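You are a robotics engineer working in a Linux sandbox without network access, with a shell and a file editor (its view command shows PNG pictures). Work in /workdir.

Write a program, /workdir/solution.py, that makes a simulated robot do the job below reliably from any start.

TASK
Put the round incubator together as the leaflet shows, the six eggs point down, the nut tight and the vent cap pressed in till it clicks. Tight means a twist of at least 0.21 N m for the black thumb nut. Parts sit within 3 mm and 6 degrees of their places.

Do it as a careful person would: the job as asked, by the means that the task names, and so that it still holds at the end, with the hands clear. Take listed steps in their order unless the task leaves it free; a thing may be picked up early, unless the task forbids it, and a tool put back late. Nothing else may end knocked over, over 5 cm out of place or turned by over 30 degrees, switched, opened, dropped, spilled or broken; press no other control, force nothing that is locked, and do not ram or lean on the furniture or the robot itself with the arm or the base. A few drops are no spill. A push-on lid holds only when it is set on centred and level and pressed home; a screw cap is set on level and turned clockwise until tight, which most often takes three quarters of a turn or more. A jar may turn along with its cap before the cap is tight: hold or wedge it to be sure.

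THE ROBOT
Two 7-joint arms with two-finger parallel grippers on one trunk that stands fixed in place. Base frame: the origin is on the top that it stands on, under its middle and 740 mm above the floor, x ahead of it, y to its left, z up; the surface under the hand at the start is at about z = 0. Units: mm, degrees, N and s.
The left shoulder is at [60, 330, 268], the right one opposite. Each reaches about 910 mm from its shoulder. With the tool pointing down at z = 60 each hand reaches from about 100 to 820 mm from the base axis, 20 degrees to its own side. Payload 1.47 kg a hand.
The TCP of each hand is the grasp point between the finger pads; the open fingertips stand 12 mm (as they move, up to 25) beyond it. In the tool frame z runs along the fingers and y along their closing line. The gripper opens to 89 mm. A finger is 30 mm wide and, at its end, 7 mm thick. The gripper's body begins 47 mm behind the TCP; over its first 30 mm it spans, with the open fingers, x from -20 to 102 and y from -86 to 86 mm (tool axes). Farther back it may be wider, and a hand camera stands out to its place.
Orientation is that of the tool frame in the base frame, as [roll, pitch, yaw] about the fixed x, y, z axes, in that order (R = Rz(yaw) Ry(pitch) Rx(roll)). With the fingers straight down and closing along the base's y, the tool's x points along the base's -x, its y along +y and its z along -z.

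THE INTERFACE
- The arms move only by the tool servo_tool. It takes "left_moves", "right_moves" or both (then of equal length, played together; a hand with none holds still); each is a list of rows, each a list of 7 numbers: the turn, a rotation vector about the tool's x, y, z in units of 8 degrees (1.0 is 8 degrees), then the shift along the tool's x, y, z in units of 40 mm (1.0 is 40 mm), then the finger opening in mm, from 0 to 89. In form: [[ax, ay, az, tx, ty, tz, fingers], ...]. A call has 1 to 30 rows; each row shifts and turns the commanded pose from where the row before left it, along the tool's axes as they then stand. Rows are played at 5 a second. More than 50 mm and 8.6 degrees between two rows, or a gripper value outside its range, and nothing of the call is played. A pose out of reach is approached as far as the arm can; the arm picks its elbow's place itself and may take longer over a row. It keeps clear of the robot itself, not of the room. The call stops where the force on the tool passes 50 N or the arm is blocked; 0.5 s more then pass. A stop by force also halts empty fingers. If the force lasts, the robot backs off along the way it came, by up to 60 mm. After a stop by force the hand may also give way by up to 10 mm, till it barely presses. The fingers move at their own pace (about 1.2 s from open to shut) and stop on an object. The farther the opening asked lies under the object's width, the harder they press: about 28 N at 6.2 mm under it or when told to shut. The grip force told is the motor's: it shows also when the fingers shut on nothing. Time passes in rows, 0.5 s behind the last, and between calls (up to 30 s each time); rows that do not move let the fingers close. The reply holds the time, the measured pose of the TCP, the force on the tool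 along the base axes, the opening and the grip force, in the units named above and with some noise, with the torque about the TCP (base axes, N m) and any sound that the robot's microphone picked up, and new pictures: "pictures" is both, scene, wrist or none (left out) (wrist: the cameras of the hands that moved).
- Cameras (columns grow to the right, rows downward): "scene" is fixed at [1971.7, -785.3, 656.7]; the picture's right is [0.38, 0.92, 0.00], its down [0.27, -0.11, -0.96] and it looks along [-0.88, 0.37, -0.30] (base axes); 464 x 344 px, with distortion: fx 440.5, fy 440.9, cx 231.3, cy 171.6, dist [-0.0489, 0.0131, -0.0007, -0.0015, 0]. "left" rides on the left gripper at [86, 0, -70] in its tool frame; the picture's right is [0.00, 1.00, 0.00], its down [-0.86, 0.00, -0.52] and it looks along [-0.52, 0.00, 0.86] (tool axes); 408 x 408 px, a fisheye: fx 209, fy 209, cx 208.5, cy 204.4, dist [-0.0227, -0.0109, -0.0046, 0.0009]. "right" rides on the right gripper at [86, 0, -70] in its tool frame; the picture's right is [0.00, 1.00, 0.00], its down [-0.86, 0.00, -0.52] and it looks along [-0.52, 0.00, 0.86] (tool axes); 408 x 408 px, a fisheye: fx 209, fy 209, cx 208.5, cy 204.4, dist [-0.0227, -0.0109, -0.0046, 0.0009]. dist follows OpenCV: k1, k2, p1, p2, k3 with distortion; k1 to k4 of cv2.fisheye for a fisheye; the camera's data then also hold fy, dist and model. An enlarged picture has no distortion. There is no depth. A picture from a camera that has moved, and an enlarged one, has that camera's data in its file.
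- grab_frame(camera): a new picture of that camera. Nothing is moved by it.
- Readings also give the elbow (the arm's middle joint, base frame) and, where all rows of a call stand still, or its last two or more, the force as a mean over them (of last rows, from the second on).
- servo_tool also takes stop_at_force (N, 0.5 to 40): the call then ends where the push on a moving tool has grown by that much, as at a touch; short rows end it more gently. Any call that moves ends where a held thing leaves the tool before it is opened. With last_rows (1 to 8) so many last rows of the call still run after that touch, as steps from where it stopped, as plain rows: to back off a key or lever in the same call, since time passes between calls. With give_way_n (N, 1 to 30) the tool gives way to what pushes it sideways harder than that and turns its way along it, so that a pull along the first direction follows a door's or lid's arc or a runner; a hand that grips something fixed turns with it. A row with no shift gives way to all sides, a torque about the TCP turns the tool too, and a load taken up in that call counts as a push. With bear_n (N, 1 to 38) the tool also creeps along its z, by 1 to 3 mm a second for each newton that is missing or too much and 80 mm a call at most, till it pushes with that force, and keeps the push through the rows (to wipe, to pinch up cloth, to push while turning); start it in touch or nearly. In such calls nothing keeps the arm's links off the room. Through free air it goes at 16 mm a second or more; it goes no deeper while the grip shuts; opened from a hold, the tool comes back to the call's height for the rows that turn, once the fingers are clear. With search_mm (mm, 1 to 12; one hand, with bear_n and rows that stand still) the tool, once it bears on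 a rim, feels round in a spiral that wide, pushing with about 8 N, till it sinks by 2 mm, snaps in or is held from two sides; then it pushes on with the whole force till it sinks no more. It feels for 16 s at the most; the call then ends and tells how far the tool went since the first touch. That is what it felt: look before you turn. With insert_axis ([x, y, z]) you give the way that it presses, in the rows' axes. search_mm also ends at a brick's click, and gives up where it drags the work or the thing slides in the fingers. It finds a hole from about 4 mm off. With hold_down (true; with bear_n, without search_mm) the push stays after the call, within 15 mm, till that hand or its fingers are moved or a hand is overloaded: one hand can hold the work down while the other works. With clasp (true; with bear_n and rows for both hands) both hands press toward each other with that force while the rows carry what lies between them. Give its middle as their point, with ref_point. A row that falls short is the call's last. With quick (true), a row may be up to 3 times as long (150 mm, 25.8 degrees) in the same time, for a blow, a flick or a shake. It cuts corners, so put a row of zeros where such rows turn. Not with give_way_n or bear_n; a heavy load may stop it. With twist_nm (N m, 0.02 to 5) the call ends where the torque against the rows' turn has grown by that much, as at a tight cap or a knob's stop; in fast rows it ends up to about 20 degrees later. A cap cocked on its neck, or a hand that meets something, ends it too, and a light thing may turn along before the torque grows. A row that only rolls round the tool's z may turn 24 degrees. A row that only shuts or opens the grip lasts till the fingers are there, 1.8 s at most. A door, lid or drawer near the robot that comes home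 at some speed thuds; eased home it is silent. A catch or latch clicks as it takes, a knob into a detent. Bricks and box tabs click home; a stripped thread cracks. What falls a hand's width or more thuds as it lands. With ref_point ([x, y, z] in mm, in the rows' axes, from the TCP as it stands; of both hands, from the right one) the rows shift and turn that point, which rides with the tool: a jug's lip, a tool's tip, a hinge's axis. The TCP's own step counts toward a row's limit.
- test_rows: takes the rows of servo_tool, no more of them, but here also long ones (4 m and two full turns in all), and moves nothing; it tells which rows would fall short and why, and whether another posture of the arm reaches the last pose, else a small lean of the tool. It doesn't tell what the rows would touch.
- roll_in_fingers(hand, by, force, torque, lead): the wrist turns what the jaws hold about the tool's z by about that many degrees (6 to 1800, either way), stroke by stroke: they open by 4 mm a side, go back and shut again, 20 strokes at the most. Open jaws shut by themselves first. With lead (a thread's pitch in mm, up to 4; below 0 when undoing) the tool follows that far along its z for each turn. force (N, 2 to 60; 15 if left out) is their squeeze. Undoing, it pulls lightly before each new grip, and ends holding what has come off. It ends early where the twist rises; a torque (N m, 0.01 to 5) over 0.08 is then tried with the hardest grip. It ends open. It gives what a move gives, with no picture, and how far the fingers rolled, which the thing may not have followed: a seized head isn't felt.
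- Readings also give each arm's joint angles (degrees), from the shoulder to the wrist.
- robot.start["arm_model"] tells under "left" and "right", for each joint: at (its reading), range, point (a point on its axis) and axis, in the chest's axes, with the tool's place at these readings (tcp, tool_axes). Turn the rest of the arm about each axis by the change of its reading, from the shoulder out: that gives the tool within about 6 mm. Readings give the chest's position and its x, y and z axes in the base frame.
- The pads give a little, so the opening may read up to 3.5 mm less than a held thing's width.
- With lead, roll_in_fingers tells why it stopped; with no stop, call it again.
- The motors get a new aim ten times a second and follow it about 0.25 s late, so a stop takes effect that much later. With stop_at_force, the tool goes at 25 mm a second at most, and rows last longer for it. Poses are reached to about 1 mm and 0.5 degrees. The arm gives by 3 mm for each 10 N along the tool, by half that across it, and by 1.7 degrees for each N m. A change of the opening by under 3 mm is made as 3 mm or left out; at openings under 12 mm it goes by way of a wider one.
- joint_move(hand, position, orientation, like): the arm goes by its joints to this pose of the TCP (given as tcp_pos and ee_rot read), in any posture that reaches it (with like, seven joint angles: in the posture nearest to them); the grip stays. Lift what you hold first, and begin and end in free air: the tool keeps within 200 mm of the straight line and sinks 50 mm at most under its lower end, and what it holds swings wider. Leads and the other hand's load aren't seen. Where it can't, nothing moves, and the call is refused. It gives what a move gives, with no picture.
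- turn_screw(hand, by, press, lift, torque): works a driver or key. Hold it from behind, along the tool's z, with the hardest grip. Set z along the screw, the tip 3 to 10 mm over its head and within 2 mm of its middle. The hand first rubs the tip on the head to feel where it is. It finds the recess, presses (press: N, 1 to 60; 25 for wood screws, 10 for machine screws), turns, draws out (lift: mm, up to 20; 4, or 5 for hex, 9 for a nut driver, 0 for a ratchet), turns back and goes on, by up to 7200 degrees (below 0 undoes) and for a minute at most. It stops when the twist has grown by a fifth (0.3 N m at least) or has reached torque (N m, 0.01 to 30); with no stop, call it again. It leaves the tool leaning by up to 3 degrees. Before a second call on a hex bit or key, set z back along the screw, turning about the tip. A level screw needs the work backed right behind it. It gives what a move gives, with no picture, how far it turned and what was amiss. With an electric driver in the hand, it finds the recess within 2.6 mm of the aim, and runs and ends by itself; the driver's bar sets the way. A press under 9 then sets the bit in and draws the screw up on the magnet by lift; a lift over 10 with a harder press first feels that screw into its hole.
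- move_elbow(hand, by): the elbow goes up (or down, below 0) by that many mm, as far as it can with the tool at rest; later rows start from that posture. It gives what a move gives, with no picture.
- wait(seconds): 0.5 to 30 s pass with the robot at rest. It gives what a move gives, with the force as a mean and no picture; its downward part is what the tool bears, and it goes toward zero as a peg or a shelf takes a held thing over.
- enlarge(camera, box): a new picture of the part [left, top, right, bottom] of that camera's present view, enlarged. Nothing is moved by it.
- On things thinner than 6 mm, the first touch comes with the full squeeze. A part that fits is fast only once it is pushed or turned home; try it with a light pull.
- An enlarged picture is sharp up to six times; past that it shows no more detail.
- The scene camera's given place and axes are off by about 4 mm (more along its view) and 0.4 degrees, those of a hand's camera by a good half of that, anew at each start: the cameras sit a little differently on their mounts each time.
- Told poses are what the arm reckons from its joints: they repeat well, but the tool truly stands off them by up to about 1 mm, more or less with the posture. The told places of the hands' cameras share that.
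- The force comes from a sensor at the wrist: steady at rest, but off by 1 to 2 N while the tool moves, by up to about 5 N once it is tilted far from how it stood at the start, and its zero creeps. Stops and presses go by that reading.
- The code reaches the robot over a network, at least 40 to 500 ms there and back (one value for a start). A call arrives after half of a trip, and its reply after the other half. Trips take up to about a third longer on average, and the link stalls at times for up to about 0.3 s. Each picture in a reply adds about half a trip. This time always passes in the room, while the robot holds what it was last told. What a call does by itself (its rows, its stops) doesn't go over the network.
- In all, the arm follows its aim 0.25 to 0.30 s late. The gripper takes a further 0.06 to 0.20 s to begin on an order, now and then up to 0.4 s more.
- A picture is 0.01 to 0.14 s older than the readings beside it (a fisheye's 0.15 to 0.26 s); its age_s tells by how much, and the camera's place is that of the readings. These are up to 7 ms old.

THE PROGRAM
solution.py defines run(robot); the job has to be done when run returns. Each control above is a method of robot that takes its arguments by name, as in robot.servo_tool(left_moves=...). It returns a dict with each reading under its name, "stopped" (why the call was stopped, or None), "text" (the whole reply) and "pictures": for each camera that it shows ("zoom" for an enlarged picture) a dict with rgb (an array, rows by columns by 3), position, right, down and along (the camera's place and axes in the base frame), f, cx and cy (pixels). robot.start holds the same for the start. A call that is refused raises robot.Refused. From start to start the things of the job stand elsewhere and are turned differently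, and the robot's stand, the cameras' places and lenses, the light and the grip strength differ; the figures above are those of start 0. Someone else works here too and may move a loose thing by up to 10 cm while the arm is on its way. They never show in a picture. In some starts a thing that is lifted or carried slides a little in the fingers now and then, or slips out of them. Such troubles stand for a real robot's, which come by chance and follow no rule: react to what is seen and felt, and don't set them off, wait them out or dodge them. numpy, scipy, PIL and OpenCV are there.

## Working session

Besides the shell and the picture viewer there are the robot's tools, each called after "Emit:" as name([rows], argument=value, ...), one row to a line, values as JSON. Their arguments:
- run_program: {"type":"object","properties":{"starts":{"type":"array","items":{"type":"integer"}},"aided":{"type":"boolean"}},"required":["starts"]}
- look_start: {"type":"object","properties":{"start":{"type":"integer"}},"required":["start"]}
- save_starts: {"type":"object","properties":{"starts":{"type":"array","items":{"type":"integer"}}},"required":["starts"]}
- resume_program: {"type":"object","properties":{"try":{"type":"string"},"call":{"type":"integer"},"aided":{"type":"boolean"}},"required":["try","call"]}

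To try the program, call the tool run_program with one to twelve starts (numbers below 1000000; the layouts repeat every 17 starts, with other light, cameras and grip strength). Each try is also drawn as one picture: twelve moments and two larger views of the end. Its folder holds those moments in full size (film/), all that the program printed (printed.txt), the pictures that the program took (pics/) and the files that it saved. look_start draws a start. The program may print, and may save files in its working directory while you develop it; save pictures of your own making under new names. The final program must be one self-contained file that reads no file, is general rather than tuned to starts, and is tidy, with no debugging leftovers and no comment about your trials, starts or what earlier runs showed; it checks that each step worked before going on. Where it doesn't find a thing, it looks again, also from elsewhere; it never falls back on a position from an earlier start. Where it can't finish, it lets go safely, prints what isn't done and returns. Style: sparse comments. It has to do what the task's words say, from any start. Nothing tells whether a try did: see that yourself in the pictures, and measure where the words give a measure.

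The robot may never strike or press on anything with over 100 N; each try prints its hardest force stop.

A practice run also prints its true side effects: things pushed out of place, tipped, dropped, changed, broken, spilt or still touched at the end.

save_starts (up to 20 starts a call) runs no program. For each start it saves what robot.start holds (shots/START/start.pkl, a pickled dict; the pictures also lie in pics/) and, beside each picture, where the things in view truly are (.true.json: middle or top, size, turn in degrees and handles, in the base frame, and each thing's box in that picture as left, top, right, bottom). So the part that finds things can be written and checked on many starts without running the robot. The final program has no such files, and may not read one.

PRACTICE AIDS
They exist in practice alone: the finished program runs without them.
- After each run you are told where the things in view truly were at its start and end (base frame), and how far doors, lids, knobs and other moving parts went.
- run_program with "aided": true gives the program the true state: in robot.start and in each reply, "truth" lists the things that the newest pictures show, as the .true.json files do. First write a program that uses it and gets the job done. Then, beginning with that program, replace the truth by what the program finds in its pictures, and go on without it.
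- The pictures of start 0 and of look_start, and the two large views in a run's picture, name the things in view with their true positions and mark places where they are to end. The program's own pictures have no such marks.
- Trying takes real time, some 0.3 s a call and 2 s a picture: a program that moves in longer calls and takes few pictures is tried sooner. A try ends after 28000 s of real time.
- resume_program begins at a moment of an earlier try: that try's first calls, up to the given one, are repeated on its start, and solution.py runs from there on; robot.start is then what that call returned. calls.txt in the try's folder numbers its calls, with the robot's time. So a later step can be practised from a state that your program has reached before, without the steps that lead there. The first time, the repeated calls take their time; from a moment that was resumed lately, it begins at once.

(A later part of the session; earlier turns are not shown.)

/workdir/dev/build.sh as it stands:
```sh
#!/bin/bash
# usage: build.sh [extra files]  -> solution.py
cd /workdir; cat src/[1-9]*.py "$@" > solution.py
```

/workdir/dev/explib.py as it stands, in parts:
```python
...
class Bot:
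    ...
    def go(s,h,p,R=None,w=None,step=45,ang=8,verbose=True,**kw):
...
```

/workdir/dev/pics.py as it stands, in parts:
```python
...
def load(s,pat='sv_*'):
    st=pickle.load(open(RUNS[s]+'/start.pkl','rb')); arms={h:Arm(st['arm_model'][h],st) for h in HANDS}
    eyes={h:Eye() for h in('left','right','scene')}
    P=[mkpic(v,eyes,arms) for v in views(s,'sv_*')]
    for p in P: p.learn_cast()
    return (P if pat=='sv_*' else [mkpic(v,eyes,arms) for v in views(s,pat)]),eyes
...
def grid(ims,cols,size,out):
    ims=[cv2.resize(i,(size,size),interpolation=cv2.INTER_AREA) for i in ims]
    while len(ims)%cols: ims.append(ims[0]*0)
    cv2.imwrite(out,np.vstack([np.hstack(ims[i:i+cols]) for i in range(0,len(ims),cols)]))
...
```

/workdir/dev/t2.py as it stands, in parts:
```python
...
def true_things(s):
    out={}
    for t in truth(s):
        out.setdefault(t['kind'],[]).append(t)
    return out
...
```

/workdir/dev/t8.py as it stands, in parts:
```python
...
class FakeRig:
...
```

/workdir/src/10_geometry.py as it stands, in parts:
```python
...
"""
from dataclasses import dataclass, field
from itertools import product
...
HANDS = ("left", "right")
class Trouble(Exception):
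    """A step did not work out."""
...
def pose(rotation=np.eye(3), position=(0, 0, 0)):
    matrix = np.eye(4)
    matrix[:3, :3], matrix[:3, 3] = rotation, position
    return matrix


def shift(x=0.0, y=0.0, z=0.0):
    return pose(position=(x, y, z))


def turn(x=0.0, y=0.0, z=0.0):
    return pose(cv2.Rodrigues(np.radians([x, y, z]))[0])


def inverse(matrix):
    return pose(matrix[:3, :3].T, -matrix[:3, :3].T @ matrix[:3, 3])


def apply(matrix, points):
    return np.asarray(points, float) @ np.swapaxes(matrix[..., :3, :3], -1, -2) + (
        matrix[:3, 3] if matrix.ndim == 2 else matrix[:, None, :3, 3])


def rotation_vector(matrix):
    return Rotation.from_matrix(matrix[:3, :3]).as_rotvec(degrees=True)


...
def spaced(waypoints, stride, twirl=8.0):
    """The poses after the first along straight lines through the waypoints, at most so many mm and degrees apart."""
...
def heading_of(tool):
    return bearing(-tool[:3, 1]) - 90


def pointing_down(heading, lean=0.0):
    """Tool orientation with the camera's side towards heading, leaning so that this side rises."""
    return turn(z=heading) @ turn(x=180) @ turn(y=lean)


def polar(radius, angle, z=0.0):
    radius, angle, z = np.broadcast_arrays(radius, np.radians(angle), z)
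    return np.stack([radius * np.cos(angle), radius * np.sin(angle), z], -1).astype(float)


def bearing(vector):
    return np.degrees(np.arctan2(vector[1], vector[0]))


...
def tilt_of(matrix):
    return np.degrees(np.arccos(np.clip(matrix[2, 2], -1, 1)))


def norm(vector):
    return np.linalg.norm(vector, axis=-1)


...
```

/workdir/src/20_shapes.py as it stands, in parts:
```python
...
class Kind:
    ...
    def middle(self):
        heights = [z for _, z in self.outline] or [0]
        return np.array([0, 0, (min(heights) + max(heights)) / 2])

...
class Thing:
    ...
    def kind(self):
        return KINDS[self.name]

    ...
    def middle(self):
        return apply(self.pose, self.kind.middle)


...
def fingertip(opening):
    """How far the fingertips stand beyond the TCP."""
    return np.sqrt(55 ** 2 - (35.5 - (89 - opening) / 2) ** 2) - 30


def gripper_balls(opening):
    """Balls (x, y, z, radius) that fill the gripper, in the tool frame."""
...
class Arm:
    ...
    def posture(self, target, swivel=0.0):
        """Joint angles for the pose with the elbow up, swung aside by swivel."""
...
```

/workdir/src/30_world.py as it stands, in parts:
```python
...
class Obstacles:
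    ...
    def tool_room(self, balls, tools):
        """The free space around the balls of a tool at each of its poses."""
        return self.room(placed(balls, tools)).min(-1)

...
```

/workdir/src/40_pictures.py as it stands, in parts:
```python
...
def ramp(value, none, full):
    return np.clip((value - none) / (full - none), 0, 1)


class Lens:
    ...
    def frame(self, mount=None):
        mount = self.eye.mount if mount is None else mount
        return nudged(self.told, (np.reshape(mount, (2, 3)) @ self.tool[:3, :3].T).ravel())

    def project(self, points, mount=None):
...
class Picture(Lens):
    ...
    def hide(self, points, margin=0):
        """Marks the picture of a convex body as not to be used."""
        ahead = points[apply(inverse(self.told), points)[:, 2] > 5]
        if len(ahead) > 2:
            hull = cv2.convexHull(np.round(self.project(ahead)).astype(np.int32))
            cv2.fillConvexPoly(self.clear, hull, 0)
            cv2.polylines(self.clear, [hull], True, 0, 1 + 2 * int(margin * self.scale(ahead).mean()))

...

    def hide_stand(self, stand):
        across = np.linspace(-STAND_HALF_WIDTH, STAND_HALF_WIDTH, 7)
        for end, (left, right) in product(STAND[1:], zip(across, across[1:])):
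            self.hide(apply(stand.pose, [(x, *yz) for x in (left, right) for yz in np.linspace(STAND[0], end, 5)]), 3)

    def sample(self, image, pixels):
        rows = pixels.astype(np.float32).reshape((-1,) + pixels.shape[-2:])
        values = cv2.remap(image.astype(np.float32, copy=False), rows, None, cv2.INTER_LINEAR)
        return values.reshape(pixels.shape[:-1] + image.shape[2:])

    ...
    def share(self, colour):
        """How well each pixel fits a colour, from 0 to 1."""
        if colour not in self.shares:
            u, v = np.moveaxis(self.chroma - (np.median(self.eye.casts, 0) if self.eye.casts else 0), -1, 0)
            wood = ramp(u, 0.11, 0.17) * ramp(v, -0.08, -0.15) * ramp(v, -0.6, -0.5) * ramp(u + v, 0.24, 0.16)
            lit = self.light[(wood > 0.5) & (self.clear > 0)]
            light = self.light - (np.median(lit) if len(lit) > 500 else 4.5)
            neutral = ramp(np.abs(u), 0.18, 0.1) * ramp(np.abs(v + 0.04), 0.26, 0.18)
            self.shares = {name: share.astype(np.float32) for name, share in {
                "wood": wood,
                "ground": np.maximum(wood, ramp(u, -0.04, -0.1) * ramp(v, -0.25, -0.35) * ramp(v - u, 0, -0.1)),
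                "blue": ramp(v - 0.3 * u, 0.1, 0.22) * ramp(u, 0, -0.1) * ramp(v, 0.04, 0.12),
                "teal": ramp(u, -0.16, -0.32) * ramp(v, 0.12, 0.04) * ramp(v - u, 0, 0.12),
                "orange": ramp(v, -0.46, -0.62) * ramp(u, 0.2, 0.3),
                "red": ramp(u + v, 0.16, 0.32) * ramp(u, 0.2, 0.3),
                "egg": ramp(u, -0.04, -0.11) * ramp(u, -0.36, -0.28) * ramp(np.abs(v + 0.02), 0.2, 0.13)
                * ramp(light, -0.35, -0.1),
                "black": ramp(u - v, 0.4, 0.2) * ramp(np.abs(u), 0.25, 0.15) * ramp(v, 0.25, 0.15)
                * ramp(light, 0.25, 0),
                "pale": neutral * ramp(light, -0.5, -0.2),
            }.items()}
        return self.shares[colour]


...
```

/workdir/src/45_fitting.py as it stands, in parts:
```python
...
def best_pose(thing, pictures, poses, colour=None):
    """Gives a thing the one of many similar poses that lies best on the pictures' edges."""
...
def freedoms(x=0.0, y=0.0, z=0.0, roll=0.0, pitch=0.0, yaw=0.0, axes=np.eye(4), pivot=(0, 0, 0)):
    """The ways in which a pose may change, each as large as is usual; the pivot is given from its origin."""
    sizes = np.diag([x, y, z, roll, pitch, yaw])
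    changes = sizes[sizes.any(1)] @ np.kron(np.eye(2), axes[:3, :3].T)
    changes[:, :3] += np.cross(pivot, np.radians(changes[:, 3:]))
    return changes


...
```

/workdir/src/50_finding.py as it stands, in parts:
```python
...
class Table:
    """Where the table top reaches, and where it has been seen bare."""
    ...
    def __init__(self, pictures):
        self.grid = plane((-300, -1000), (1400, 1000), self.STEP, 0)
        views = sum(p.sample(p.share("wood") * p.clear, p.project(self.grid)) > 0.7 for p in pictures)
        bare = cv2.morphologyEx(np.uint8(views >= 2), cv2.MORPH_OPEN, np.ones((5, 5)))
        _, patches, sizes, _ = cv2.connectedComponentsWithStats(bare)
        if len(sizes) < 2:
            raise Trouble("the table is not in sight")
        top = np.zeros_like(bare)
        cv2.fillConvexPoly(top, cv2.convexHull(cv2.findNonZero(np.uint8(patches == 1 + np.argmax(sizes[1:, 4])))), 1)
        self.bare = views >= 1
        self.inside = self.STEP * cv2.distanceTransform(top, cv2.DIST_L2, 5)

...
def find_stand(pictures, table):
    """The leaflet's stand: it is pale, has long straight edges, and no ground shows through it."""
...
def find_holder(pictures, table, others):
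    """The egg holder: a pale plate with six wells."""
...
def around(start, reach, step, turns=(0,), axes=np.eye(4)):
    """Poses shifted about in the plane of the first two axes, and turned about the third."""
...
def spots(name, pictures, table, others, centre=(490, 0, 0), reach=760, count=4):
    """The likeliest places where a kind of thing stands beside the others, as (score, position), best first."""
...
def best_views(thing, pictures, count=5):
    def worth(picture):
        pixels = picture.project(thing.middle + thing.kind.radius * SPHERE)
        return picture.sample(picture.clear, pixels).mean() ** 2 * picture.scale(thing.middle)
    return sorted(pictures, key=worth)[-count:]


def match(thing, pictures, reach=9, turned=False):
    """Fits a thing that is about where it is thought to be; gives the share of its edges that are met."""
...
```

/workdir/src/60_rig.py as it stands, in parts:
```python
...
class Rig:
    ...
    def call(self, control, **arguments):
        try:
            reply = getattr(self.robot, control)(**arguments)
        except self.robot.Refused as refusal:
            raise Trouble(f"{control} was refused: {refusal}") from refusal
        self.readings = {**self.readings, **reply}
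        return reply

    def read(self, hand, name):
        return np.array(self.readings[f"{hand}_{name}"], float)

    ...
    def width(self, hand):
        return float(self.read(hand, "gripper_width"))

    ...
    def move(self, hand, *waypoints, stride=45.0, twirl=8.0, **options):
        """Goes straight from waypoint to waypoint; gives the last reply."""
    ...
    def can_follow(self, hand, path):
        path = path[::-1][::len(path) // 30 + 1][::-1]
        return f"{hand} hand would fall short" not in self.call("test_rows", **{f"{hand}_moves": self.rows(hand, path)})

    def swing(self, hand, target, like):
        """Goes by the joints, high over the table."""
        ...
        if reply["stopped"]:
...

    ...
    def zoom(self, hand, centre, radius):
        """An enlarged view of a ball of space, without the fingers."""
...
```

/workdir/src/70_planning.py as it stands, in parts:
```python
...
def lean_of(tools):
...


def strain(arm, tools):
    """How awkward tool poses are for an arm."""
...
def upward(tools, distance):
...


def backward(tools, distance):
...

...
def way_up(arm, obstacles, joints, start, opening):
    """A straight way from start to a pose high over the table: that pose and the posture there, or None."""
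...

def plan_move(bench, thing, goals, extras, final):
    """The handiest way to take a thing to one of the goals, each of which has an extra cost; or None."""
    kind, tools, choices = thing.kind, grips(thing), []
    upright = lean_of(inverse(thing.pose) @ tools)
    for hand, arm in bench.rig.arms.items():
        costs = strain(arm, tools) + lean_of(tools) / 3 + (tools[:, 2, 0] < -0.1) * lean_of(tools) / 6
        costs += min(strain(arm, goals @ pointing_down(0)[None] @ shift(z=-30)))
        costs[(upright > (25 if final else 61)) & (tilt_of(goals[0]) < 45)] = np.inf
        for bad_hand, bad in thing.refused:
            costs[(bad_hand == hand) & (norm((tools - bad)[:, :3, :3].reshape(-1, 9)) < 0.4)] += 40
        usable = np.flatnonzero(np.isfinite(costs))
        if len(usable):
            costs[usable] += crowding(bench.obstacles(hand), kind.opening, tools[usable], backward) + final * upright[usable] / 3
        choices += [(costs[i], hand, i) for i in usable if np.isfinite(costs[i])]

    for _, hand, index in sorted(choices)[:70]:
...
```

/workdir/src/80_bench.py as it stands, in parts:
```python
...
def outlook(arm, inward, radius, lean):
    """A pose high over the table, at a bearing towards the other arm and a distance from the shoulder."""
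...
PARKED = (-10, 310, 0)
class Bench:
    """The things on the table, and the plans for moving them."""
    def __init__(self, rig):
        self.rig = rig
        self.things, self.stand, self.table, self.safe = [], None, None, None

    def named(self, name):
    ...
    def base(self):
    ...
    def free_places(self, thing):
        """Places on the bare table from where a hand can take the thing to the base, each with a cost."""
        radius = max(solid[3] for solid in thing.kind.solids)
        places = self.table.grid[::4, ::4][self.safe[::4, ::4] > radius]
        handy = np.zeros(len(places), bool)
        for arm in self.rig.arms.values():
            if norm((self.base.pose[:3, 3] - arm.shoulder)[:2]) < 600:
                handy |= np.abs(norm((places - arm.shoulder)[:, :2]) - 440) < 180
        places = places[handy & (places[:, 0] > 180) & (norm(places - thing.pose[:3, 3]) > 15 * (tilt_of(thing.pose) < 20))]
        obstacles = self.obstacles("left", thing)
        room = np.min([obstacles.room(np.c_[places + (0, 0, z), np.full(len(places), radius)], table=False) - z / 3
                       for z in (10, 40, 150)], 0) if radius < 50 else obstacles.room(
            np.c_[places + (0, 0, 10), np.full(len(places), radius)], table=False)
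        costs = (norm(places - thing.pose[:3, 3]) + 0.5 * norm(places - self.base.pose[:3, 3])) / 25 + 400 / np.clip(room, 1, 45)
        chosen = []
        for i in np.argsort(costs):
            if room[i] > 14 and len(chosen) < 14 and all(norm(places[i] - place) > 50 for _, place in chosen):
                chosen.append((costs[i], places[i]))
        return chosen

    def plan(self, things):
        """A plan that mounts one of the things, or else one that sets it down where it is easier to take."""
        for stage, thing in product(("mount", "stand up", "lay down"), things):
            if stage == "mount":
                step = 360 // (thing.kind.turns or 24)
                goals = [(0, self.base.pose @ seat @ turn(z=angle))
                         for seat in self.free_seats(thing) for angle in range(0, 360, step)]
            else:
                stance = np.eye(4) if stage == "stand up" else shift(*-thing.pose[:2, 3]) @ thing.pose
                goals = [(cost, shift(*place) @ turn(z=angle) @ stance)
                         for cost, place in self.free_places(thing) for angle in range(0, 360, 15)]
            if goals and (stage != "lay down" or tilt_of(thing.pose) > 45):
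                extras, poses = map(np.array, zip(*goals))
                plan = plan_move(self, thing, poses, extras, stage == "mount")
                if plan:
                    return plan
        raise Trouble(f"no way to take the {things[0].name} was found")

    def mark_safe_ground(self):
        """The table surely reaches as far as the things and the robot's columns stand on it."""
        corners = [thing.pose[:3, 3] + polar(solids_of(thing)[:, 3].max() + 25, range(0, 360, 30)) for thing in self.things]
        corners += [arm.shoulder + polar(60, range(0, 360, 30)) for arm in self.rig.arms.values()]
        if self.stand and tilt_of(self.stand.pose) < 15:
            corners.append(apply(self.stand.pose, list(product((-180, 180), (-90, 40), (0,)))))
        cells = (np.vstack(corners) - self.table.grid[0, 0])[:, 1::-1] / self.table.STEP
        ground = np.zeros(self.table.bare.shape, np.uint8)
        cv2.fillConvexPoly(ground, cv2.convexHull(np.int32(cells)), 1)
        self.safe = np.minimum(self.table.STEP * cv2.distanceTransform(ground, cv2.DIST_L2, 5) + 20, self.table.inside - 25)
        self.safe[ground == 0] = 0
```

```bash
cd /workdir; python - <<'EOF'
p='/workdir/src/40_pictures.py'; s=open(p).read()
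s=s.replace('''                "wood": wood,
''','''                "wood": wood,
                "table": wood * ramp(u, 0.19, 0.24),
''')
open(p,'w').write(s)
p='/workdir/src/50_finding.py'; s=open(p).read()
s=s.replace('''        views = sum(p.sample(p.share("wood") * p.clear, p.project(self.grid)) > 0.7 for p in pictures)
        bare = cv2.morphologyEx(np.uint8(views >= 2), cv2.MORPH_OPEN, np.ones((5, 5)))
''','''        views = sum(p.sample(p.share("table") * p.clear, p.project(self.grid)) > 0.6 for p in pictures)
        bare = cv2.morphologyEx(np.uint8(views >= 2), cv2.MORPH_OPEN, np.ones((7, 7)))
''')
open(p,'w').write(s)
p='/workdir/src/80_bench.py'; s=open(p).read()
s=s[:s.index('\n    def mark_safe_ground')]
s=s.replace("self.things, self.stand, self.table, self.safe = [], None, None, None","self.things, self.stand, self.table = [], None, None")
a=s.index("        radius = max(solid[3]"); b=s.index("        chosen = []")
s=s[:a]+'''        radius = max(solid[3] for solid in thing.kind.solids)
        places = self.table.grid[::4, ::4][self.table.inside[::4, ::4] > max(radius + 35, 90)]
        handy = np.zeros(len(places), bool)
        for arm in self.rig.arms.values():
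            if norm((self.base.pose[:3, 3] - arm.shoulder)[:2]) < 600:
                handy |= np.abs(norm((places - arm.shoulder)[:, :2]) - 450) < 190
        places = places[handy & (places[:, 0] > 180)]
        obstacles = self.obstacles("left", thing)
        room = obstacles.room(np.c_[places + (0, 0, 20), np.full(len(places), radius)], table=False)
        costs = (norm(places - thing.pose[:3, 3]) + norm(places - self.base.pose[:3, 3]) / 2) / 25 + 700 / np.clip(room, 1, 70)
'''+s[b:]
s=s.replace('''        for stage, thing in product(("mount", "stand up", "lay down"), things):
            if stage == "mount":''','''        stages = ("mount", 25), ("stand up", 61), ("mount", 61), ("lay down", 180)
        for (stage, lean), thing in product(stages, things):
            if stage == "mount":''').replace('poses, extras, stage == "mount")','poses, extras, lean, stage == "mount")')
open(p,'w').write(s)
p='/workdir/src/70_planning.py'; s=open(p).read()
s=s.replace("goals, extras, final):","goals, extras, most_lean, final):")
s=s.replace("costs[(upright > (25 if final else 61)) & (tilt_of(goals[0]) < 45)] = np.inf","costs[upright > most_lean] = np.inf")
open(p,'w').write(s)
EOF
cd dev; sed -i '/mark_safe_ground/d' t8.py; cat > t9.py <<'EOF'
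from pics import *
ims=[]
for s in range(17):
    P,e=load(s); P=[p for p in P if p.name!='sv_scene' and p.name[-1] not in '01']; tb=Table(P)
    ims.append(np.dstack([tb.bare*255,(tb.inside>0)*120,(tb.inside>90)*120]).astype(np.uint8)[::-1,::-1])
grid(ims,6,240,'/tmp/a.png')
EOF
python t9.py; (python t8.py 1 3 5 7 > /tmp/o1 2>&1 &  python t8.py 10 11 12 13 15 > /tmp/o2 2>&1; wait); cat /tmp/o1 /tmp/o2
```

```text
1: potL0 potR0 potL0 carL36>[660. 200.] carL0 nutL0 eggR0 eggR0 eggL6 eggL0 eggL0 eggL36>[660. 120.] eggL0 domR0 capL24  2
3: potL0 potL12 potL45>[680. 180.] potL0 carL12 nutR24 eggL0 eggL0 eggR12 eggR0 eggR0 eggR0 domR0 capR0  2
5: potL0 potL0 potL12 carL53>[620. 300.] carL0 nutL24 eggR0 eggL0 eggR12 eggL0 eggR0 eggL0 domR0 capL0  2
7: potL24 potL0 potL0 carL0 nutL12 eggL0 eggL0 eggR0 eggL0 eggR0 eggR0 domR0 capL60>[600. 100.] capL0  2
10: potL0 potL0 potL12 carR24 nutL60>[680. 260.] nutL0 eggL0 eggR0 eggR0 eggL0 eggL0 eggR0 domR0 capL24  2
11: potL0 potL24 potL60>[680. 180.] potL0 carL24 nutL0 eggL0 eggR0 eggL0 eggL0 eggL0 eggR0 domR0 capL60>[680. 180.] capL0  4
12: potL12 potL53>[660. 160.] potL0 potL60>[680. 180.] potL0 carR12 nutL0 eggL0 eggR0 eggL0 eggL0 eggR0 eggL-24>[300. 240.] eggL0 domR0 capR24  3
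13: potR0 potL12 potR60>[ 640. -100.] potR0 carL24 nutR24 eggL0 eggL0 eggR0 eggL0 eggL0 eggL-12 domR0 capL24  2
15: potL0 potL0 potR60>[680. 200.] potL0 carL12 nutL12 eggL0 eggL0 eggR0 eggL0 eggL0 eggL-12 domL0 capL53>[680. 180.] capL0  2
```

View /tmp/a.png

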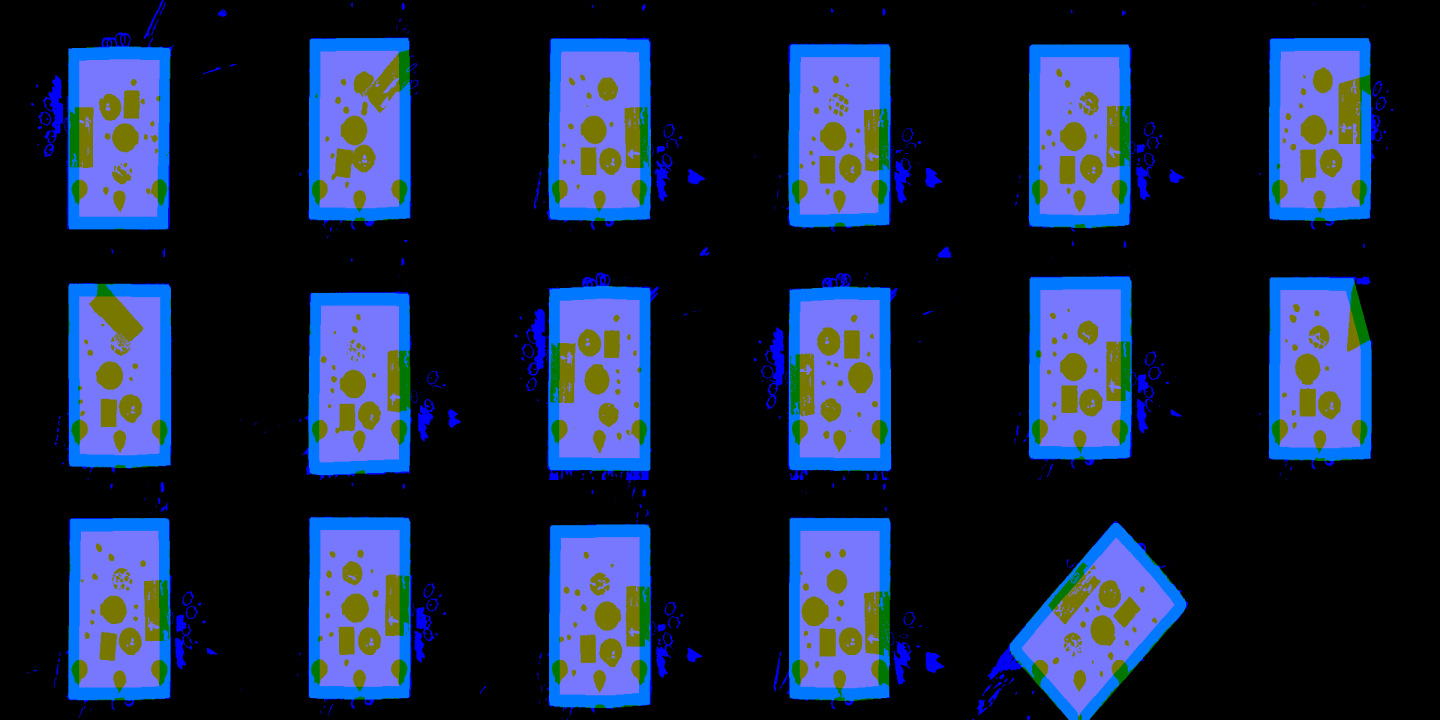

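```bash
cd /workdir; cat >> src/50_finding.py <<'EOF'


def resting_poses(thing, level):
    """The ways in which a small thing may rest with its middle where it is: upright first, then on its side."""
    kind, (x, y, _) = thing.kind, thing.middle
    side = turn(y=84 if thing.name == "egg" else 90) @ shift(*-kind.middle)
    return [shift(x, y, level)] + [shift(x, y, level + kind.radius) @ turn(z=a) @ side for a in range(0, 360, 45)]


def examine(thing, pictures, level, in_cup=False):
    """Finds out how a loose thing rests at a level, and where exactly; gives the share of its edges that are met."""
    if thing.kind.radius > 23:
        return match(thing, pictures)
    pictures, trials = best_views(thing, pictures), []
    for start in resting_poses(thing, level)[:1 if in_cup else None]:
        trial = Thing(thing.name, start)
        met = match(trial, pictures)
        if in_cup:
            tilting = freedoms(2, 2, 0.5, 7, 7, pivot=thing.kind.middle)
            met = fit(trial, pictures, tilting, (3, 2.5, 2, 1.5, 1, 0.7, 0.7))
        elif trials:
            turning = freedoms(2, 2, yaw=20, pivot=trial.middle - trial.pose[:3, 3])
            met = fit(trial, pictures, turning, (4, 3, 2, 1.5, 1, 0.7)) - 0.06
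        trials.append((met, trial.pose))
        if met > 0.8 and len(trials) == 1 and not pictures[-1].wide:
            break
    met, best = max(trials, key=lambda trial: trial[0])
    thing.pose = best @ turn(z=bearing((inverse(best) @ thing.pose)[:, 0]))
    return met
EOF
cat >> src/80_bench.py <<'EOF'

    def level_of(self, thing):
        """The height on which a thing stands, and whether it stands in one of the holder's wells."""
        wells = [apply(holder.pose, (*well, 0)) for holder in self.named("holder") for well in WELLS]
        in_well = thing.name == "egg" and any(norm(well[:2] - thing.middle[:2]) < 16 for well in wells)
        return 4.0 * in_well, in_well

    def take_stock(self, pictures):
        """Finds the stand and all that is not mounted yet in views of the whole table."""
        self.table = Table(pictures)
        self.stand = find_stand(pictures, self.table)
        views = [picture.without(self.stand) for picture in pictures]
        self.things = [thing for thing in self.things if thing.seat is not None]
        for name, count in COUNTS.items():
            missing, found = count - len(self.named(name)), []
            for score, place in spots(name, views, self.table, self.things, count=missing + 2) if missing else ():
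                if score > 0.35:
                    thing = Thing(name, shift(*place))
                    met = match(thing, views, turned=True)
                    if KINDS[name].radius < 23:
                        met = examine(thing, views, *self.level_of(thing))
                    found.append((score + met, thing))
            self.things += [thing for score, thing in sorted(found, key=lambda pair: -pair[0])[:missing] if score > 0.9]
            if name == "dome":
                self.things += filter(None, [find_holder(views, self.table, self.things)])

    def follow(self, reference):
        """Moves the base and all that is mounted on it along with one of these parts."""
        if reference is not self.base:
            self.base.pose = reference.pose @ inverse(reference.seat)
        for thing in self.things:
            if thing.seat is not None:
                thing.pose = self.base.pose @ thing.seat
EOF
python - <<'EOF'
p='/workdir/src/40_pictures.py'; s=open(p).read()
a=s.index("    def hide_stand"); b=s.index("    def sample")
s=s[:a]+'''    def without(self, stand):
        """The same picture with the leaflet's stand hidden."""
        other = copy(self)
        other.clear = self.clear.copy()
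        across = np.linspace(-STAND_HALF_WIDTH, STAND_HALF_WIDTH, 7)
        for end, sides in product(STAND[1:], zip(across, across[1:])) if stand else ():
            other.hide(apply(stand.pose, [(x, *yz) for x in sides for yz in np.linspace(STAND[0], end, 5)]), 3)
        return other

'''+s[b:]
open(p,'w').write(s)
p='/workdir/src/10_geometry.py'; s=open(p).read()
s=s.replace("from dataclasses","from copy import copy\nfrom dataclasses")
open(p,'w').write(s)
EOF
cat > src/90_job.py <<'EOF'


# ---------------------------------------------------------------- the job

OUTLOOKS = ((20, 310, 0), (62, 295, 0), (50, 400, 0), (35, 520, 15), (26, 640, 35), PARKED)


class Job:
    def __init__(self, robot):
        self.rig = Rig(robot)
        self.bench = Bench(self.rig)
        self.parked = set()
        self.held = None            # the pose in the tool frame of what the working hand holds

    # Getting about with empty hands

    def rise(self, hand):
        rig, tool = self.rig, self.rig.tool(hand)
        if tool[2, 3] < HIGH - 15:
            way = way_up(rig.arms[hand], self.bench.obstacles(hand), rig.joints(hand), tool, rig.opening[hand])
            rig.go(hand, way[0] if way and self.bench.things else upward(tool, HIGH - tool[2, 3]), within=12)

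    def park(self, hand):
        if hand not in self.parked:
            self.rise(hand)
            target = outlook(self.rig.arms[hand], *PARKED)
            self.rig.swing(hand, target, self.rig.arms[hand].posture(target))
            self.parked.add(hand)

    def arrive(self, hand, entry, joints):
        self.park(HANDS[hand == "left"])
        self.rise(hand)
        self.parked.discard(hand)
        self.rig.swing(hand, entry, joints)

    def make_room(self):
        for hand in HANDS:
            self.rise(hand)
        for hand in ("right", "left", "right"):
            with suppress(Trouble):
                self.park(hand)
        if len(self.parked) < 2:
            raise Trouble("the arms could not be parked")

    # Looking

    def survey(self):
        pictures = []
        for hand, view in product(HANDS, OUTLOOKS):
            target = outlook(self.rig.arms[hand], *view)
            self.arrive(hand, target, self.rig.arms[hand].posture(target))
            self.rig.grip(hand, 89)
            pictures.append(self.rig.frame(hand))
        return pictures

    def calibrate(self, hand):
        """Finds how the camera sits on the hand, from three sides of the base."""
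        rig, base, arm = self.rig, self.bench.base, self.rig.arms[hand]
        ahead, obstacles, pictures = bearing(base.pose[:3, 3] - arm.shoulder), self.bench.obstacles(hand), []
        for side in (-105, 0, 105):
            for lean, height in product((0, 12, 24), (140, 180)):
                view = (shift(*base.middle) @ turn(*polar(lean, ahead - 90)) @ pointing_down(ahead + side)
                        @ shift(-20, 0, BACK_OFF - height))
                hover = backward(view, BACK_OFF)
                if obstacles.tool_room(gripper_balls(89), hover) < 15 or strain(arm, hover[None])[0] > 25:
                    continue
                joints = arm.posture(hover)
                way = None if joints is None else way_up(arm, obstacles, joints, hover, 89)
                if way:
                    path = spaced([rig.tool(hand), hover], 30)
                    if not pictures or obstacles.tool_room(gripper_balls(89), path).min() < 12 or side > 0 and len(pictures) < 2:
                        self.arrive(hand, *way)
                    rig.go(hand, hover)
                    pictures += [rig.frame(hand), rig.zoom(hand, apply(base.pose, (0, 0, 30)), 75)]
                    break
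        if len(pictures) < 4:
            raise Trouble(f"the {hand} hand cannot look at the base")
        loose = freedoms(4, 4, yaw=3)
        fit(base, pictures, loose, (10, 7, 5, 3, 2), "teal", calibrate=True)
        if fit(base, pictures, loose, (1.5, 1, 0.7, 0.7), calibrate=True) < 0.5:
            raise Trouble("the base is not where it was seen")

    def get_bearings(self):
        self.make_room()
        pictures = self.survey()
        self.bench.take_stock(pictures)
        if not self.bench.named("base"):
            raise Trouble("the base was not found")
        for hand in HANDS[::-1]:
            self.calibrate(hand)
        self.bench.take_stock(pictures)

    def close_up(self, hand, thing):
        return self.rig.zoom(hand, thing.middle, min(thing.kind.radius + 26, 95))

    def find_again(self, hand, thing):
        """Looks for a thing that is not where it was, first around the hand, then from above."""
        bench = self.bench
        others = [other for other in bench.things if other is not thing]
        for reach in (130, 260):
            view = self.rig.frame(hand).without(bench.stand)
            for score, place in spots(thing.name, [view], bench.table, others, thing.pose[:3, 3] * (1, 1, 0), reach, 3):
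                trial = Thing(thing.name, shift(*place))
                if score > 0.4 and match(trial, [view], turned=True) > 0.3:
                    if examine(trial, [self.close_up(hand, trial)], *bench.level_of(trial)) > 0.4:
                        thing.pose, thing.refused = trial.pose, []
                        return
            self.rise(hand)
        bench.take_stock(self.survey())

    def check_base(self, hand, carried):
        """Measures anew where the base stands, by the topmost of its large parts."""
        bench = self.bench
        mounted = [thing for name in ("carousel", "dome") for thing in bench.named(name) if thing.seat is not None]
        reference = ([bench.base] + mounted)[-1]
        trial = copy(reference)
        picture = self.close_up(hand, reference)
        picture.hide(apply(carried.pose, [p + (x, y, 0) for x, y, _, r, *heights, _ in carried.kind.solids for z in heights
                                          for p in polar(r, range(0, 360, 15), z)]), 2)
        met = fit(trial, [picture], freedoms(2, 2, yaw=bool(reference.kind.turns)), (3, 2, 1.5, 1, 0.7))
        if met < 0.35:
            raise Trouble("the base has moved")
        reference.pose = trial.pose
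        bench.follow(reference)

    def check_hold(self, hand, thing):
        """Measures how the thing sits between the fingers."""
        tool = self.rig.tool(hand)
        thing.pose = tool @ self.held
        picture = self.close_up(hand, thing)
        pivot = thing.middle - thing.pose[:3, 3]
        steady, slid = copy(thing), copy(thing)
        yaw = 2 * bool(thing.kind.turns)
        steady_met = fit(steady, [picture], freedoms(1, 0.5, 0.3, yaw=yaw, axes=tool))
        best_pose(slid, [picture], around(thing.pose, 10, 1, (0,), tool @ turn(x=90)))
        slid_met = fit(slid, [picture], freedoms(3, 0.5, 3, 0, 6, yaw, tool, pivot), (3, 2.5, 2, 1.5, 1, 0.7, 0.7))
        if max(steady_met, slid_met) < 0.3:
            raise Trouble(f"the {thing.name} is not in the fingers")
        thing.pose = (slid if slid_met > steady_met + 0.06 else steady).pose
        self.held = inverse(tool) @ thing.pose
        return steady_met, slid_met, inverse(tool) @ steady.pose, inverse(tool) @ slid.pose

    # Handling

    def take(self, plan):
        """Grips the plan's thing; gives False where it does not lie as the plan assumed."""
        rig, thing, hand = self.rig, plan.thing, plan.hand
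        kind, assumed = thing.kind, thing.pose
        self.arrive(hand, plan.entry, plan.joints)
        rig.opening[hand] = kind.opening
        rig.go(hand, backward(assumed @ plan.grasp, BACK_OFF))
        trial = copy(thing)
        if examine(trial, [self.close_up(hand, thing)], *self.bench.level_of(thing)) < 0.4:
            self.find_again(hand, thing)
            return False
        thing.pose = trial.pose
        grip = thing.pose @ plan.grasp
        change = inverse(assumed @ plan.grasp) @ grip
        if norm(change[:3, 3]) > 5 or norm(rotation_vector(change)) > 8:
            return False
        if not rig.can_follow(hand, [grip, *plan.path, plan.goal @ plan.grasp]):
            raise Trouble(f"the {hand} arm cannot go the planned way")
        rig.go(hand, backward(grip, BACK_OFF - 25))
        stopped = rig.move(hand, grip, stride=5, stop_at_force=5)["stopped"]
        if stopped and norm(rig.tool(hand)[:3, 3] - grip[:3, 3]) > 2:
            raise Trouble(f"the fingers met something on their way to the {thing.name}")
        if abs(rig.grip(hand, kind.width - kind.squeeze) - kind.width + 0.5) > min(3, kind.squeeze - 0.8):
            raise Trouble(f"the fingers did not close on the {thing.name}")
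        self.held = inverse(rig.tool(hand)) @ thing.pose
        self.held[1, 3] -= apply(self.held, kind.middle)[1]
        return True

    def lower(self, hand, thing, goal, force):
        """Sets a held thing down at the goal; gives how much too high it stays."""
        rig, target = self.rig, goal @ inverse(self.held)
        rig.go(hand, upward(target, rig.tool(hand)[2, 3] - target[2, 3]), within=0.5)
        rig.move(hand, upward(target, -4), stride=4, stop_at_force=force)
        thing.pose = rig.tool(hand) @ self.held
        return thing.pose[2, 3] - goal[2, 3]

    def feel_in(self, hand, thing, goal):
        rig = self.rig
        down = rig.tool(hand)[:3, :3].T @ (0, 0, -1)
        rig.call("servo_tool", **{f"{hand}_moves": [[0.0] * 6 + [rig.opening[hand]]] * 5}, bear_n=8, search_mm=4,
                 insert_axis=down.tolist())
        thing.pose = rig.tool(hand) @ self.held
        return thing.pose[2, 3] - goal[2, 3]

    def let_go(self, hand, thing):
        self.rig.grip(hand, thing.kind.width + 9)
        self.held = None

    def deliver(self, plan):
        rig, bench, thing, hand = self.rig, self.bench, plan.thing, plan.hand
        seat = inverse(bench.base.pose) @ plan.goal
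        rig.go(hand, *plan.path, stride=30)
        self.check_hold(hand, thing)
        if plan.final:
            self.check_base(hand, thing)
        goal = bench.base.pose @ seat if plan.final else plan.goal
        high = self.lower(hand, thing, goal, 3 if thing.name == "egg" else 5)
        if plan.final and high > 2.5 and thing.name != "egg":
            high = self.feel_in(hand, thing, goal)
        if high > 3:
            raise Trouble(f"the {thing.name} did not go in")
        self.let_go(hand, thing)
        thing.pose, thing.refused = goal, []
        if plan.final:
            thing.seat = seat
            if thing.name == "nut":
                self.tighten(hand, thing)
            if thing.name == "carousel":
                bench.base.hidden_below = 50
        rig.go(hand, upward(rig.tool(hand), BACK_OFF))
        if plan.final:
            self.inspect(hand, thing)
            if thing.name == "cap":
                self.press_home(hand, thing)

    def inspect(self, hand, thing):
        trial = copy(thing)
        met = fit(trial, [self.close_up(hand, thing)], freedoms(2, 2, 1, 5, 5, pivot=thing.kind.middle), (3, 2, 1.5, 1, 0.7, 0.7))
        return met, trial.pose

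    def tighten(self, hand, nut):
        rig, kind = self.rig, nut.kind
        heading = heading_of(rig.tool(hand))
        rig.go(hand, shift(*nut.pose[:3, 3]) @ shift(z=kind.tips[0] + fingertip(kind.width)) @ pointing_down(heading), within=0.5)
        start = rig.tool(hand)[2, 3]
        for _ in range(8):
            reply = rig.call("roll_in_fingers", hand=hand, by=720, force=20, torque=0.28, lead=1.0)
            if reply["stopped"] and start - rig.tool(hand)[2, 3] > 4:
                break
        else:
            raise Trouble("the nut does not run down")
        nut.seat = shift(z=-6) @ nut.seat
        nut.pose = shift(z=-6) @ nut.pose
        rig.grip(hand, 0)
        twists = []
        for _ in range(12):
            rig.move(hand, rig.tool(hand) @ turn(z=6), twirl=1.6)
            twists.append(rig.read(hand, "ft_torque")[2])
            if len(twists) >= 5 and np.sort(twists)[-2] > 0.32:
                break
        rig.grip(hand, kind.width + 12)
        return twists

    def press_home(self, hand, cap):
        rig = self.rig
        rig.grip(hand, 0)
        top = shift(*cap.pose[:3, 3]) @ shift(z=26 + fingertip(0)) @ pointing_down(heading_of(rig.tool(hand)))
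        rig.go(hand, upward(top, 12), within=0.6)
        rest = rig.read(hand, "wrist_force")
        rig.move(hand, upward(top, -5), stride=3, stop_at_force=4)
        heard = None
        for _ in range(14):
            force = rig.read(hand, "wrist_force") - rest
            if heard or force[2] > 44:
                break
            step = np.r_[0.12 * force[:2], -2.5]
            rows = [[0.0] * 3 + (rig.tool(hand)[:3, :3].T @ step / 120).tolist() + [0.0]] * 3
            heard = rig.call("servo_tool", **{f"{hand}_moves": rows}).get("heard")
        rig.move(hand, upward(rig.tool(hand), 80))
        if not heard:
            raise Trouble("the cap did not click")

    def assemble(self):
        self.get_bearings()
        for name in SEATS:
            for _ in range(4 * COUNTS[name] + 4):
                loose = [thing for thing in self.bench.named(name) if thing.seat is None]
                if not loose:
                    break
                plan = self.bench.plan(loose)
                if self.take(plan):
                    self.deliver(plan)


def run(robot):
    job = Job(robot)
    try:
        job.assemble()
    except Trouble as trouble:
        print("Not done:", trouble)
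    with suppress(Trouble):
        job.make_room()
EOF
sed -i 's/^from copy import copy/from contextlib import suppress\nfrom copy import copy/' src/10_geometry.py
cat > dev/dbg.py <<'EOF'


# ---- practice-only logging
import pickle as _pk, time as _time, traceback as _tb
np.set_printoptions(precision=2, suppress=True, linewidth=220, legacy='1.25')
_LOG = open('log.txt', 'w'); _S = dict(n=0, truth={}, t=0, pic=0)
def _log(*a): print(f"{_S['t']:6.1f} #{_S['n']}", *a, file=_LOG, flush=True)
def _ps(m): return f"{m[:3,3].round(1)} tilt {tilt_of(m):.1f} yaw {bearing(m[:,0]):.1f}"
def _wrap(cls, name, after):
    old = getattr(cls, name)
    def new(self, *a, **k):
        try: r = old(self, *a, **k)
        except Trouble as e:
            _log('!!', name, e); raise
        after(self, r, *a, **k); return r
    setattr(cls, name, new)
def _call(self, r, control, **k):
    _S['n'] += 1; _S['t'] = r.get('t', _S['t'])
    if r.get('stopped') or r.get('heard'): _log('   ', control, {x: y for x, y in k.items() if 'moves' not in x}, 'stopped:', r.get('stopped'), 'heard:', r.get('heard'))
    for cam, p in (r.get('pictures') or {}).items():
        _S['pic'] += 1
        d = dict(p, hand=k.get('camera'), name=f"{_S['n']:04d}", state={x: y for x, y in self.readings.items() if x not in ('pictures', 'text', 'arm_model')})
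        _pk.dump(d, open(f"p{_S['n']:04d}.pkl", 'wb'))
    for t in r.get('truth') or ():
        seen = _S['truth'].setdefault(t['name'], [])
        key = (np.array(t['centre']), t['tilt'])
        if not any(norm(key[0] - c) < 2.5 and abs(key[1] - a) < 2 for c, a in seen):
            if _S['pic'] > 12: _log('      truth', t['name'], t['centre'], 'tilt', t['tilt'], 'yaw', t['yaw'])
            seen.append(key)
_wrap(Rig, 'call', _call)
_fit = fit
def fit(thing, pictures, *a, **k):
    m = _fit(thing, pictures, *a, **k); _S['met'] = m; return m
_examine = examine
def examine(thing, pictures, *a):
    before = thing.pose; m = _examine(thing, pictures, *a)
    if len(pictures) < 4: _log('  examine', thing.name, round(m, 2), _ps(thing.pose), 'moved', (thing.pose - before)[:3, 3])
    return m
_wrap(Bench, 'take_stock', lambda s, r, *a: _log('stock', [(t.name, t.pose[:2, 3].round().tolist(), round(tilt_of(t.pose))) for t in s.things], s.stand and _ps(s.stand.pose)))
_wrap(Bench, 'plan', lambda s, p, *a: _log('PLAN', p.thing.name, p.hand, _ps(p.thing.pose), 'lean', round(float(lean_of(p.thing.pose @ p.grasp))), 'heading', round(heading_of(p.thing.pose @ p.grasp)), '->', _ps(p.goal), 'final' if p.final else 'relay'))
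_wrap(Job, 'calibrate', lambda s, r, h: _log('calibrate', h, round(_S['met'], 2), s.rig.eyes[h].mount, _ps(s.bench.base.pose)))
_wrap(Job, 'take', lambda s, r, p: _log('  take', r, s.rig.width(p.hand), s.rig.read(p.hand, 'grip_force')))
_wrap(Job, 'check_base', lambda s, r, *a: _log('  base', round(_S['met'], 2), _ps(s.bench.base.pose)))
_hold = Job.check_hold
def _check_hold(s, hand, thing):
    before = s.held; r = _hold(s, hand, thing)
    d = lambda m: np.r_[apply(m, thing.kind.middle) - apply(before, thing.kind.middle), rotation_vector(m @ inverse(before))]
    _log('  hold', round(r[0], 2), d(r[2]), round(r[1], 2), d(r[3]), 'width', s.rig.width(hand)); return r
Job.check_hold = _check_hold
for _n in ('lower', 'feel_in'): _wrap(Job, _n, lambda s, r, h, t, g, *a, _n=_n: _log('  ' + _n, round(r, 1), (t.pose - g)[:2, 3], s.rig.read(h, 'wrist_force')))
_wrap(Job, 'inspect', lambda s, r, h, t: _log('  inspect', round(r[0], 2), (r[1] - t.pose)[:3, 3], 'tilt', round(tilt_of(r[1]), 1)))
_wrap(Job, 'tighten', lambda s, r, h, t: _log('  tighten', np.array(r), s.rig.tool(h)[2, 3]))
_wrap(Job, 'press_home', lambda s, r, h, t: _log('  pressed'))
_run = run
def run(robot):
    _pk.dump(dict(robot.start), open('start.pkl', 'wb'))
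    t0 = _time.time()
    try: _run(robot)
    except Exception: _log(_tb.format_exc()); print(_tb.format_exc()[-300:])
    _log('END real', round(_time.time() - t0))
EOF
dev/build.sh dev/dbg.py; cd dev; cat > t10.py <<'EOF'
from t8 import *
for s in map(int,sys.argv[1:]):
    P,e=load(s); T=true_things(s); st=pickle.load(open(RUNS[s]+'/start.pkl','rb'))
    P=[p for p in P if p.name!='sv_scene' and p.name[-1] not in '01']
    b=Bench(FakeRig(st)); t0=time.time(); b.take_stock(P); line=f'{s} '
    for t in b.things:
        tr=min(T[t.name],key=lambda x:norm(x['centre'][:2]-t.middle[:2])); d=norm(tr['centre'][:2]-t.middle[:2])
        line+=f"{t.name[:3]} {d:.0f}"+(f"/{tilt_of(t.pose):.0f}:{tr['tilt']}@{bearing(t.pose[:,2]):.0f}" if tilt_of(t.pose)>1 or tr['tilt'] else '')+' '
    print(line,len(b.things),round(time.time()-t0))
EOF
(python t10.py 0 1 2 3 4 5 6 7 8 > /tmp/o1 2>&1 &  python t10.py 9 10 11 12 13 14 15 16 > /tmp/o2 2>&1; wait); cat /tmp/o1 /tmp/o2
```

```text
0 bas 11 car 4 dom 3 hol 3 pot 3 pot 9/90:0@129 pot 6 cap 4 nut 4 egg 3 egg 4 egg 2 egg 2 egg 2 egg 2/10:0@-132  15 26
1 bas 6 car 3 dom 2 hol 1 pot 2 pot 2/90:0@46 pot 4 cap 3 nut 3 egg 2 egg 2 egg 2/7:16@-31 egg 2 egg 2 egg 3/84:84@55  15 21
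2 bas 12 car 5 dom 5 hol 4 pot 4 pot 5 pot 6 cap 5 nut 7 egg 3 egg 4 egg 5 egg 5 egg 6 egg 6  15 24
3 bas 9 car 4 dom 5 hol 1 pot 1 pot 1 pot 1 cap 3 nut 4 egg 4 egg 4 egg 5 egg 4 egg 4 egg 5  15 27
4 bas 10 car 3 dom 5 hol 1 pot 1 pot 0 pot 1 cap 2 nut 5 egg 3 egg 2 egg 4 egg 0 egg 5/9:0@-19 egg 5  15 25
5 bas 11 car 2 dom 2 hol 3 pot 2 pot 3 pot 1 cap 2 nut 2 egg 3 egg 3 egg 3 egg 2 egg 4/8:0@37 egg 3  15 23
6 bas 9 car 2 dom 0 hol 2 pot 3 pot 4 cap 7 nut 2 egg 4 egg 3 egg 5 egg 4 egg 3/7:0@32 egg 3/10:0@70  14 26
7 bas 9 car 7 dom 4 hol 3 pot 4 pot 7 pot 7 cap 3/90:0@-68 nut 7 egg 1 egg 2 egg 7 egg 2/84:0@139 egg 4/18:0@165 egg 1  15 25
8 bas 5 car 2 dom 4 hol 3 pot 3 pot 4 pot 4 cap 4 nut 4 egg 1 egg 0 egg 1 egg 3 egg 5 egg 0  15 24
9 bas 9 car 1 dom 1 hol 1 pot 2 pot 6 pot 1 cap 3 nut 1 egg 1 egg 1 egg 1 egg 1 egg 2 egg 2  15 24
10 bas 11 car 6 dom 6 hol 2 pot 4 pot 5 pot 5 cap 5 nut 6 egg 3 egg 4 egg 3 egg 3 egg 4/6:0@35 egg 7  15 23
11 bas 12 car 3 dom 2 hol 1 pot 3 pot 4 pot 4 cap 7 nut 5 egg 4 egg 2 egg 4 egg 5 egg 5/5:0@23 egg 5/8:0@97  15 22
12 bas 6 car 2 dom 2 hol 2 pot 4 pot 5 pot 4 cap 5/90:0@-82 nut 3 egg 2 egg 2 egg 2 egg 1 egg 2/12:0@29 egg 2/84:84@-167  15 26
13 bas 7 car 3 dom 3 hol 1 pot 3 pot 1 pot 7/90:0@-7 cap 3 nut 2 egg 3 egg 4 egg 3 egg 1/12:0@-12 egg 5 egg 4  15 22
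14 bas 9 car 1 dom 2 hol 2 pot 2 pot 4 pot 1 cap 1 nut 3 egg 0/2:0@5 egg 1 egg 2 egg 2 egg 2/11:0@99 egg 5/84:0@-47  15 22
15 bas 9 car 0 dom 0 hol 1 pot 3 pot 2 pot 5 cap 2 nut 2 egg 1 egg 1/6:0@76 egg 1 egg 1 egg 1/11:0@33 egg 1  15 22
16 bas 3 car 3 dom 6 hol 1 pot 5 pot 2 pot 11/90:0@31 cap 5 nut 4 egg 4 egg 4 egg 5 egg 5 egg 9/84:0@92 egg 3  15 26
```

```bash
cd /workdir; python - <<'EOF'
p='/workdir/src/80_bench.py'; s=open(p).read()
s=s.replace('''                    met = match(thing, views, turned=True)
                    if KINDS[name].radius < 23:
                        met = examine(thing, views, *self.level_of(thing))
                    found.append((score + met, thing))
''','''                    found.append((score + match(thing, views, turned=True), thing))
''').replace("if score > 0.9]","if score > 0.8]")
s=s.replace('''    def follow(self''','''    def refine(self, pictures):
        """Measures everything in the same views again, now that the cameras are known better."""
        if self.stand:
            fit(self.stand, pictures, freedoms(5, 5, 2, 2, 2, 2), (6, 5, 4), "ground")
        views = [picture.without(self.stand) for picture in pictures]
        for thing in self.things:
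            if thing.name == "egg":
                examine(thing, views, *self.level_of(thing))
            elif thing.name not in ("base", "holder"):
                match(thing, views)

    def follow(self''')
open(p,'w').write(s)
p='/workdir/src/90_job.py'; s=open(p).read()
s=s.replace('''            self.calibrate(hand)
        self.bench.take_stock(pictures)''','''            self.calibrate(hand)
        self.bench.refine(pictures)''')
open(p,'w').write(s)
EOF
echo "_wrap(Bench, 'refine', lambda s, r, *a: _log('refined', [(t.name, t.pose[:2, 3].round().tolist(), round(tilt_of(t.pose))) for t in s.things], s.stand and _ps(s.stand.pose)))" >> dev/dbg.py
dev/build.sh dev/dbg.py; python -c "import ast;ast.parse(open('solution.py').read())"
```

```text
(no output)
```

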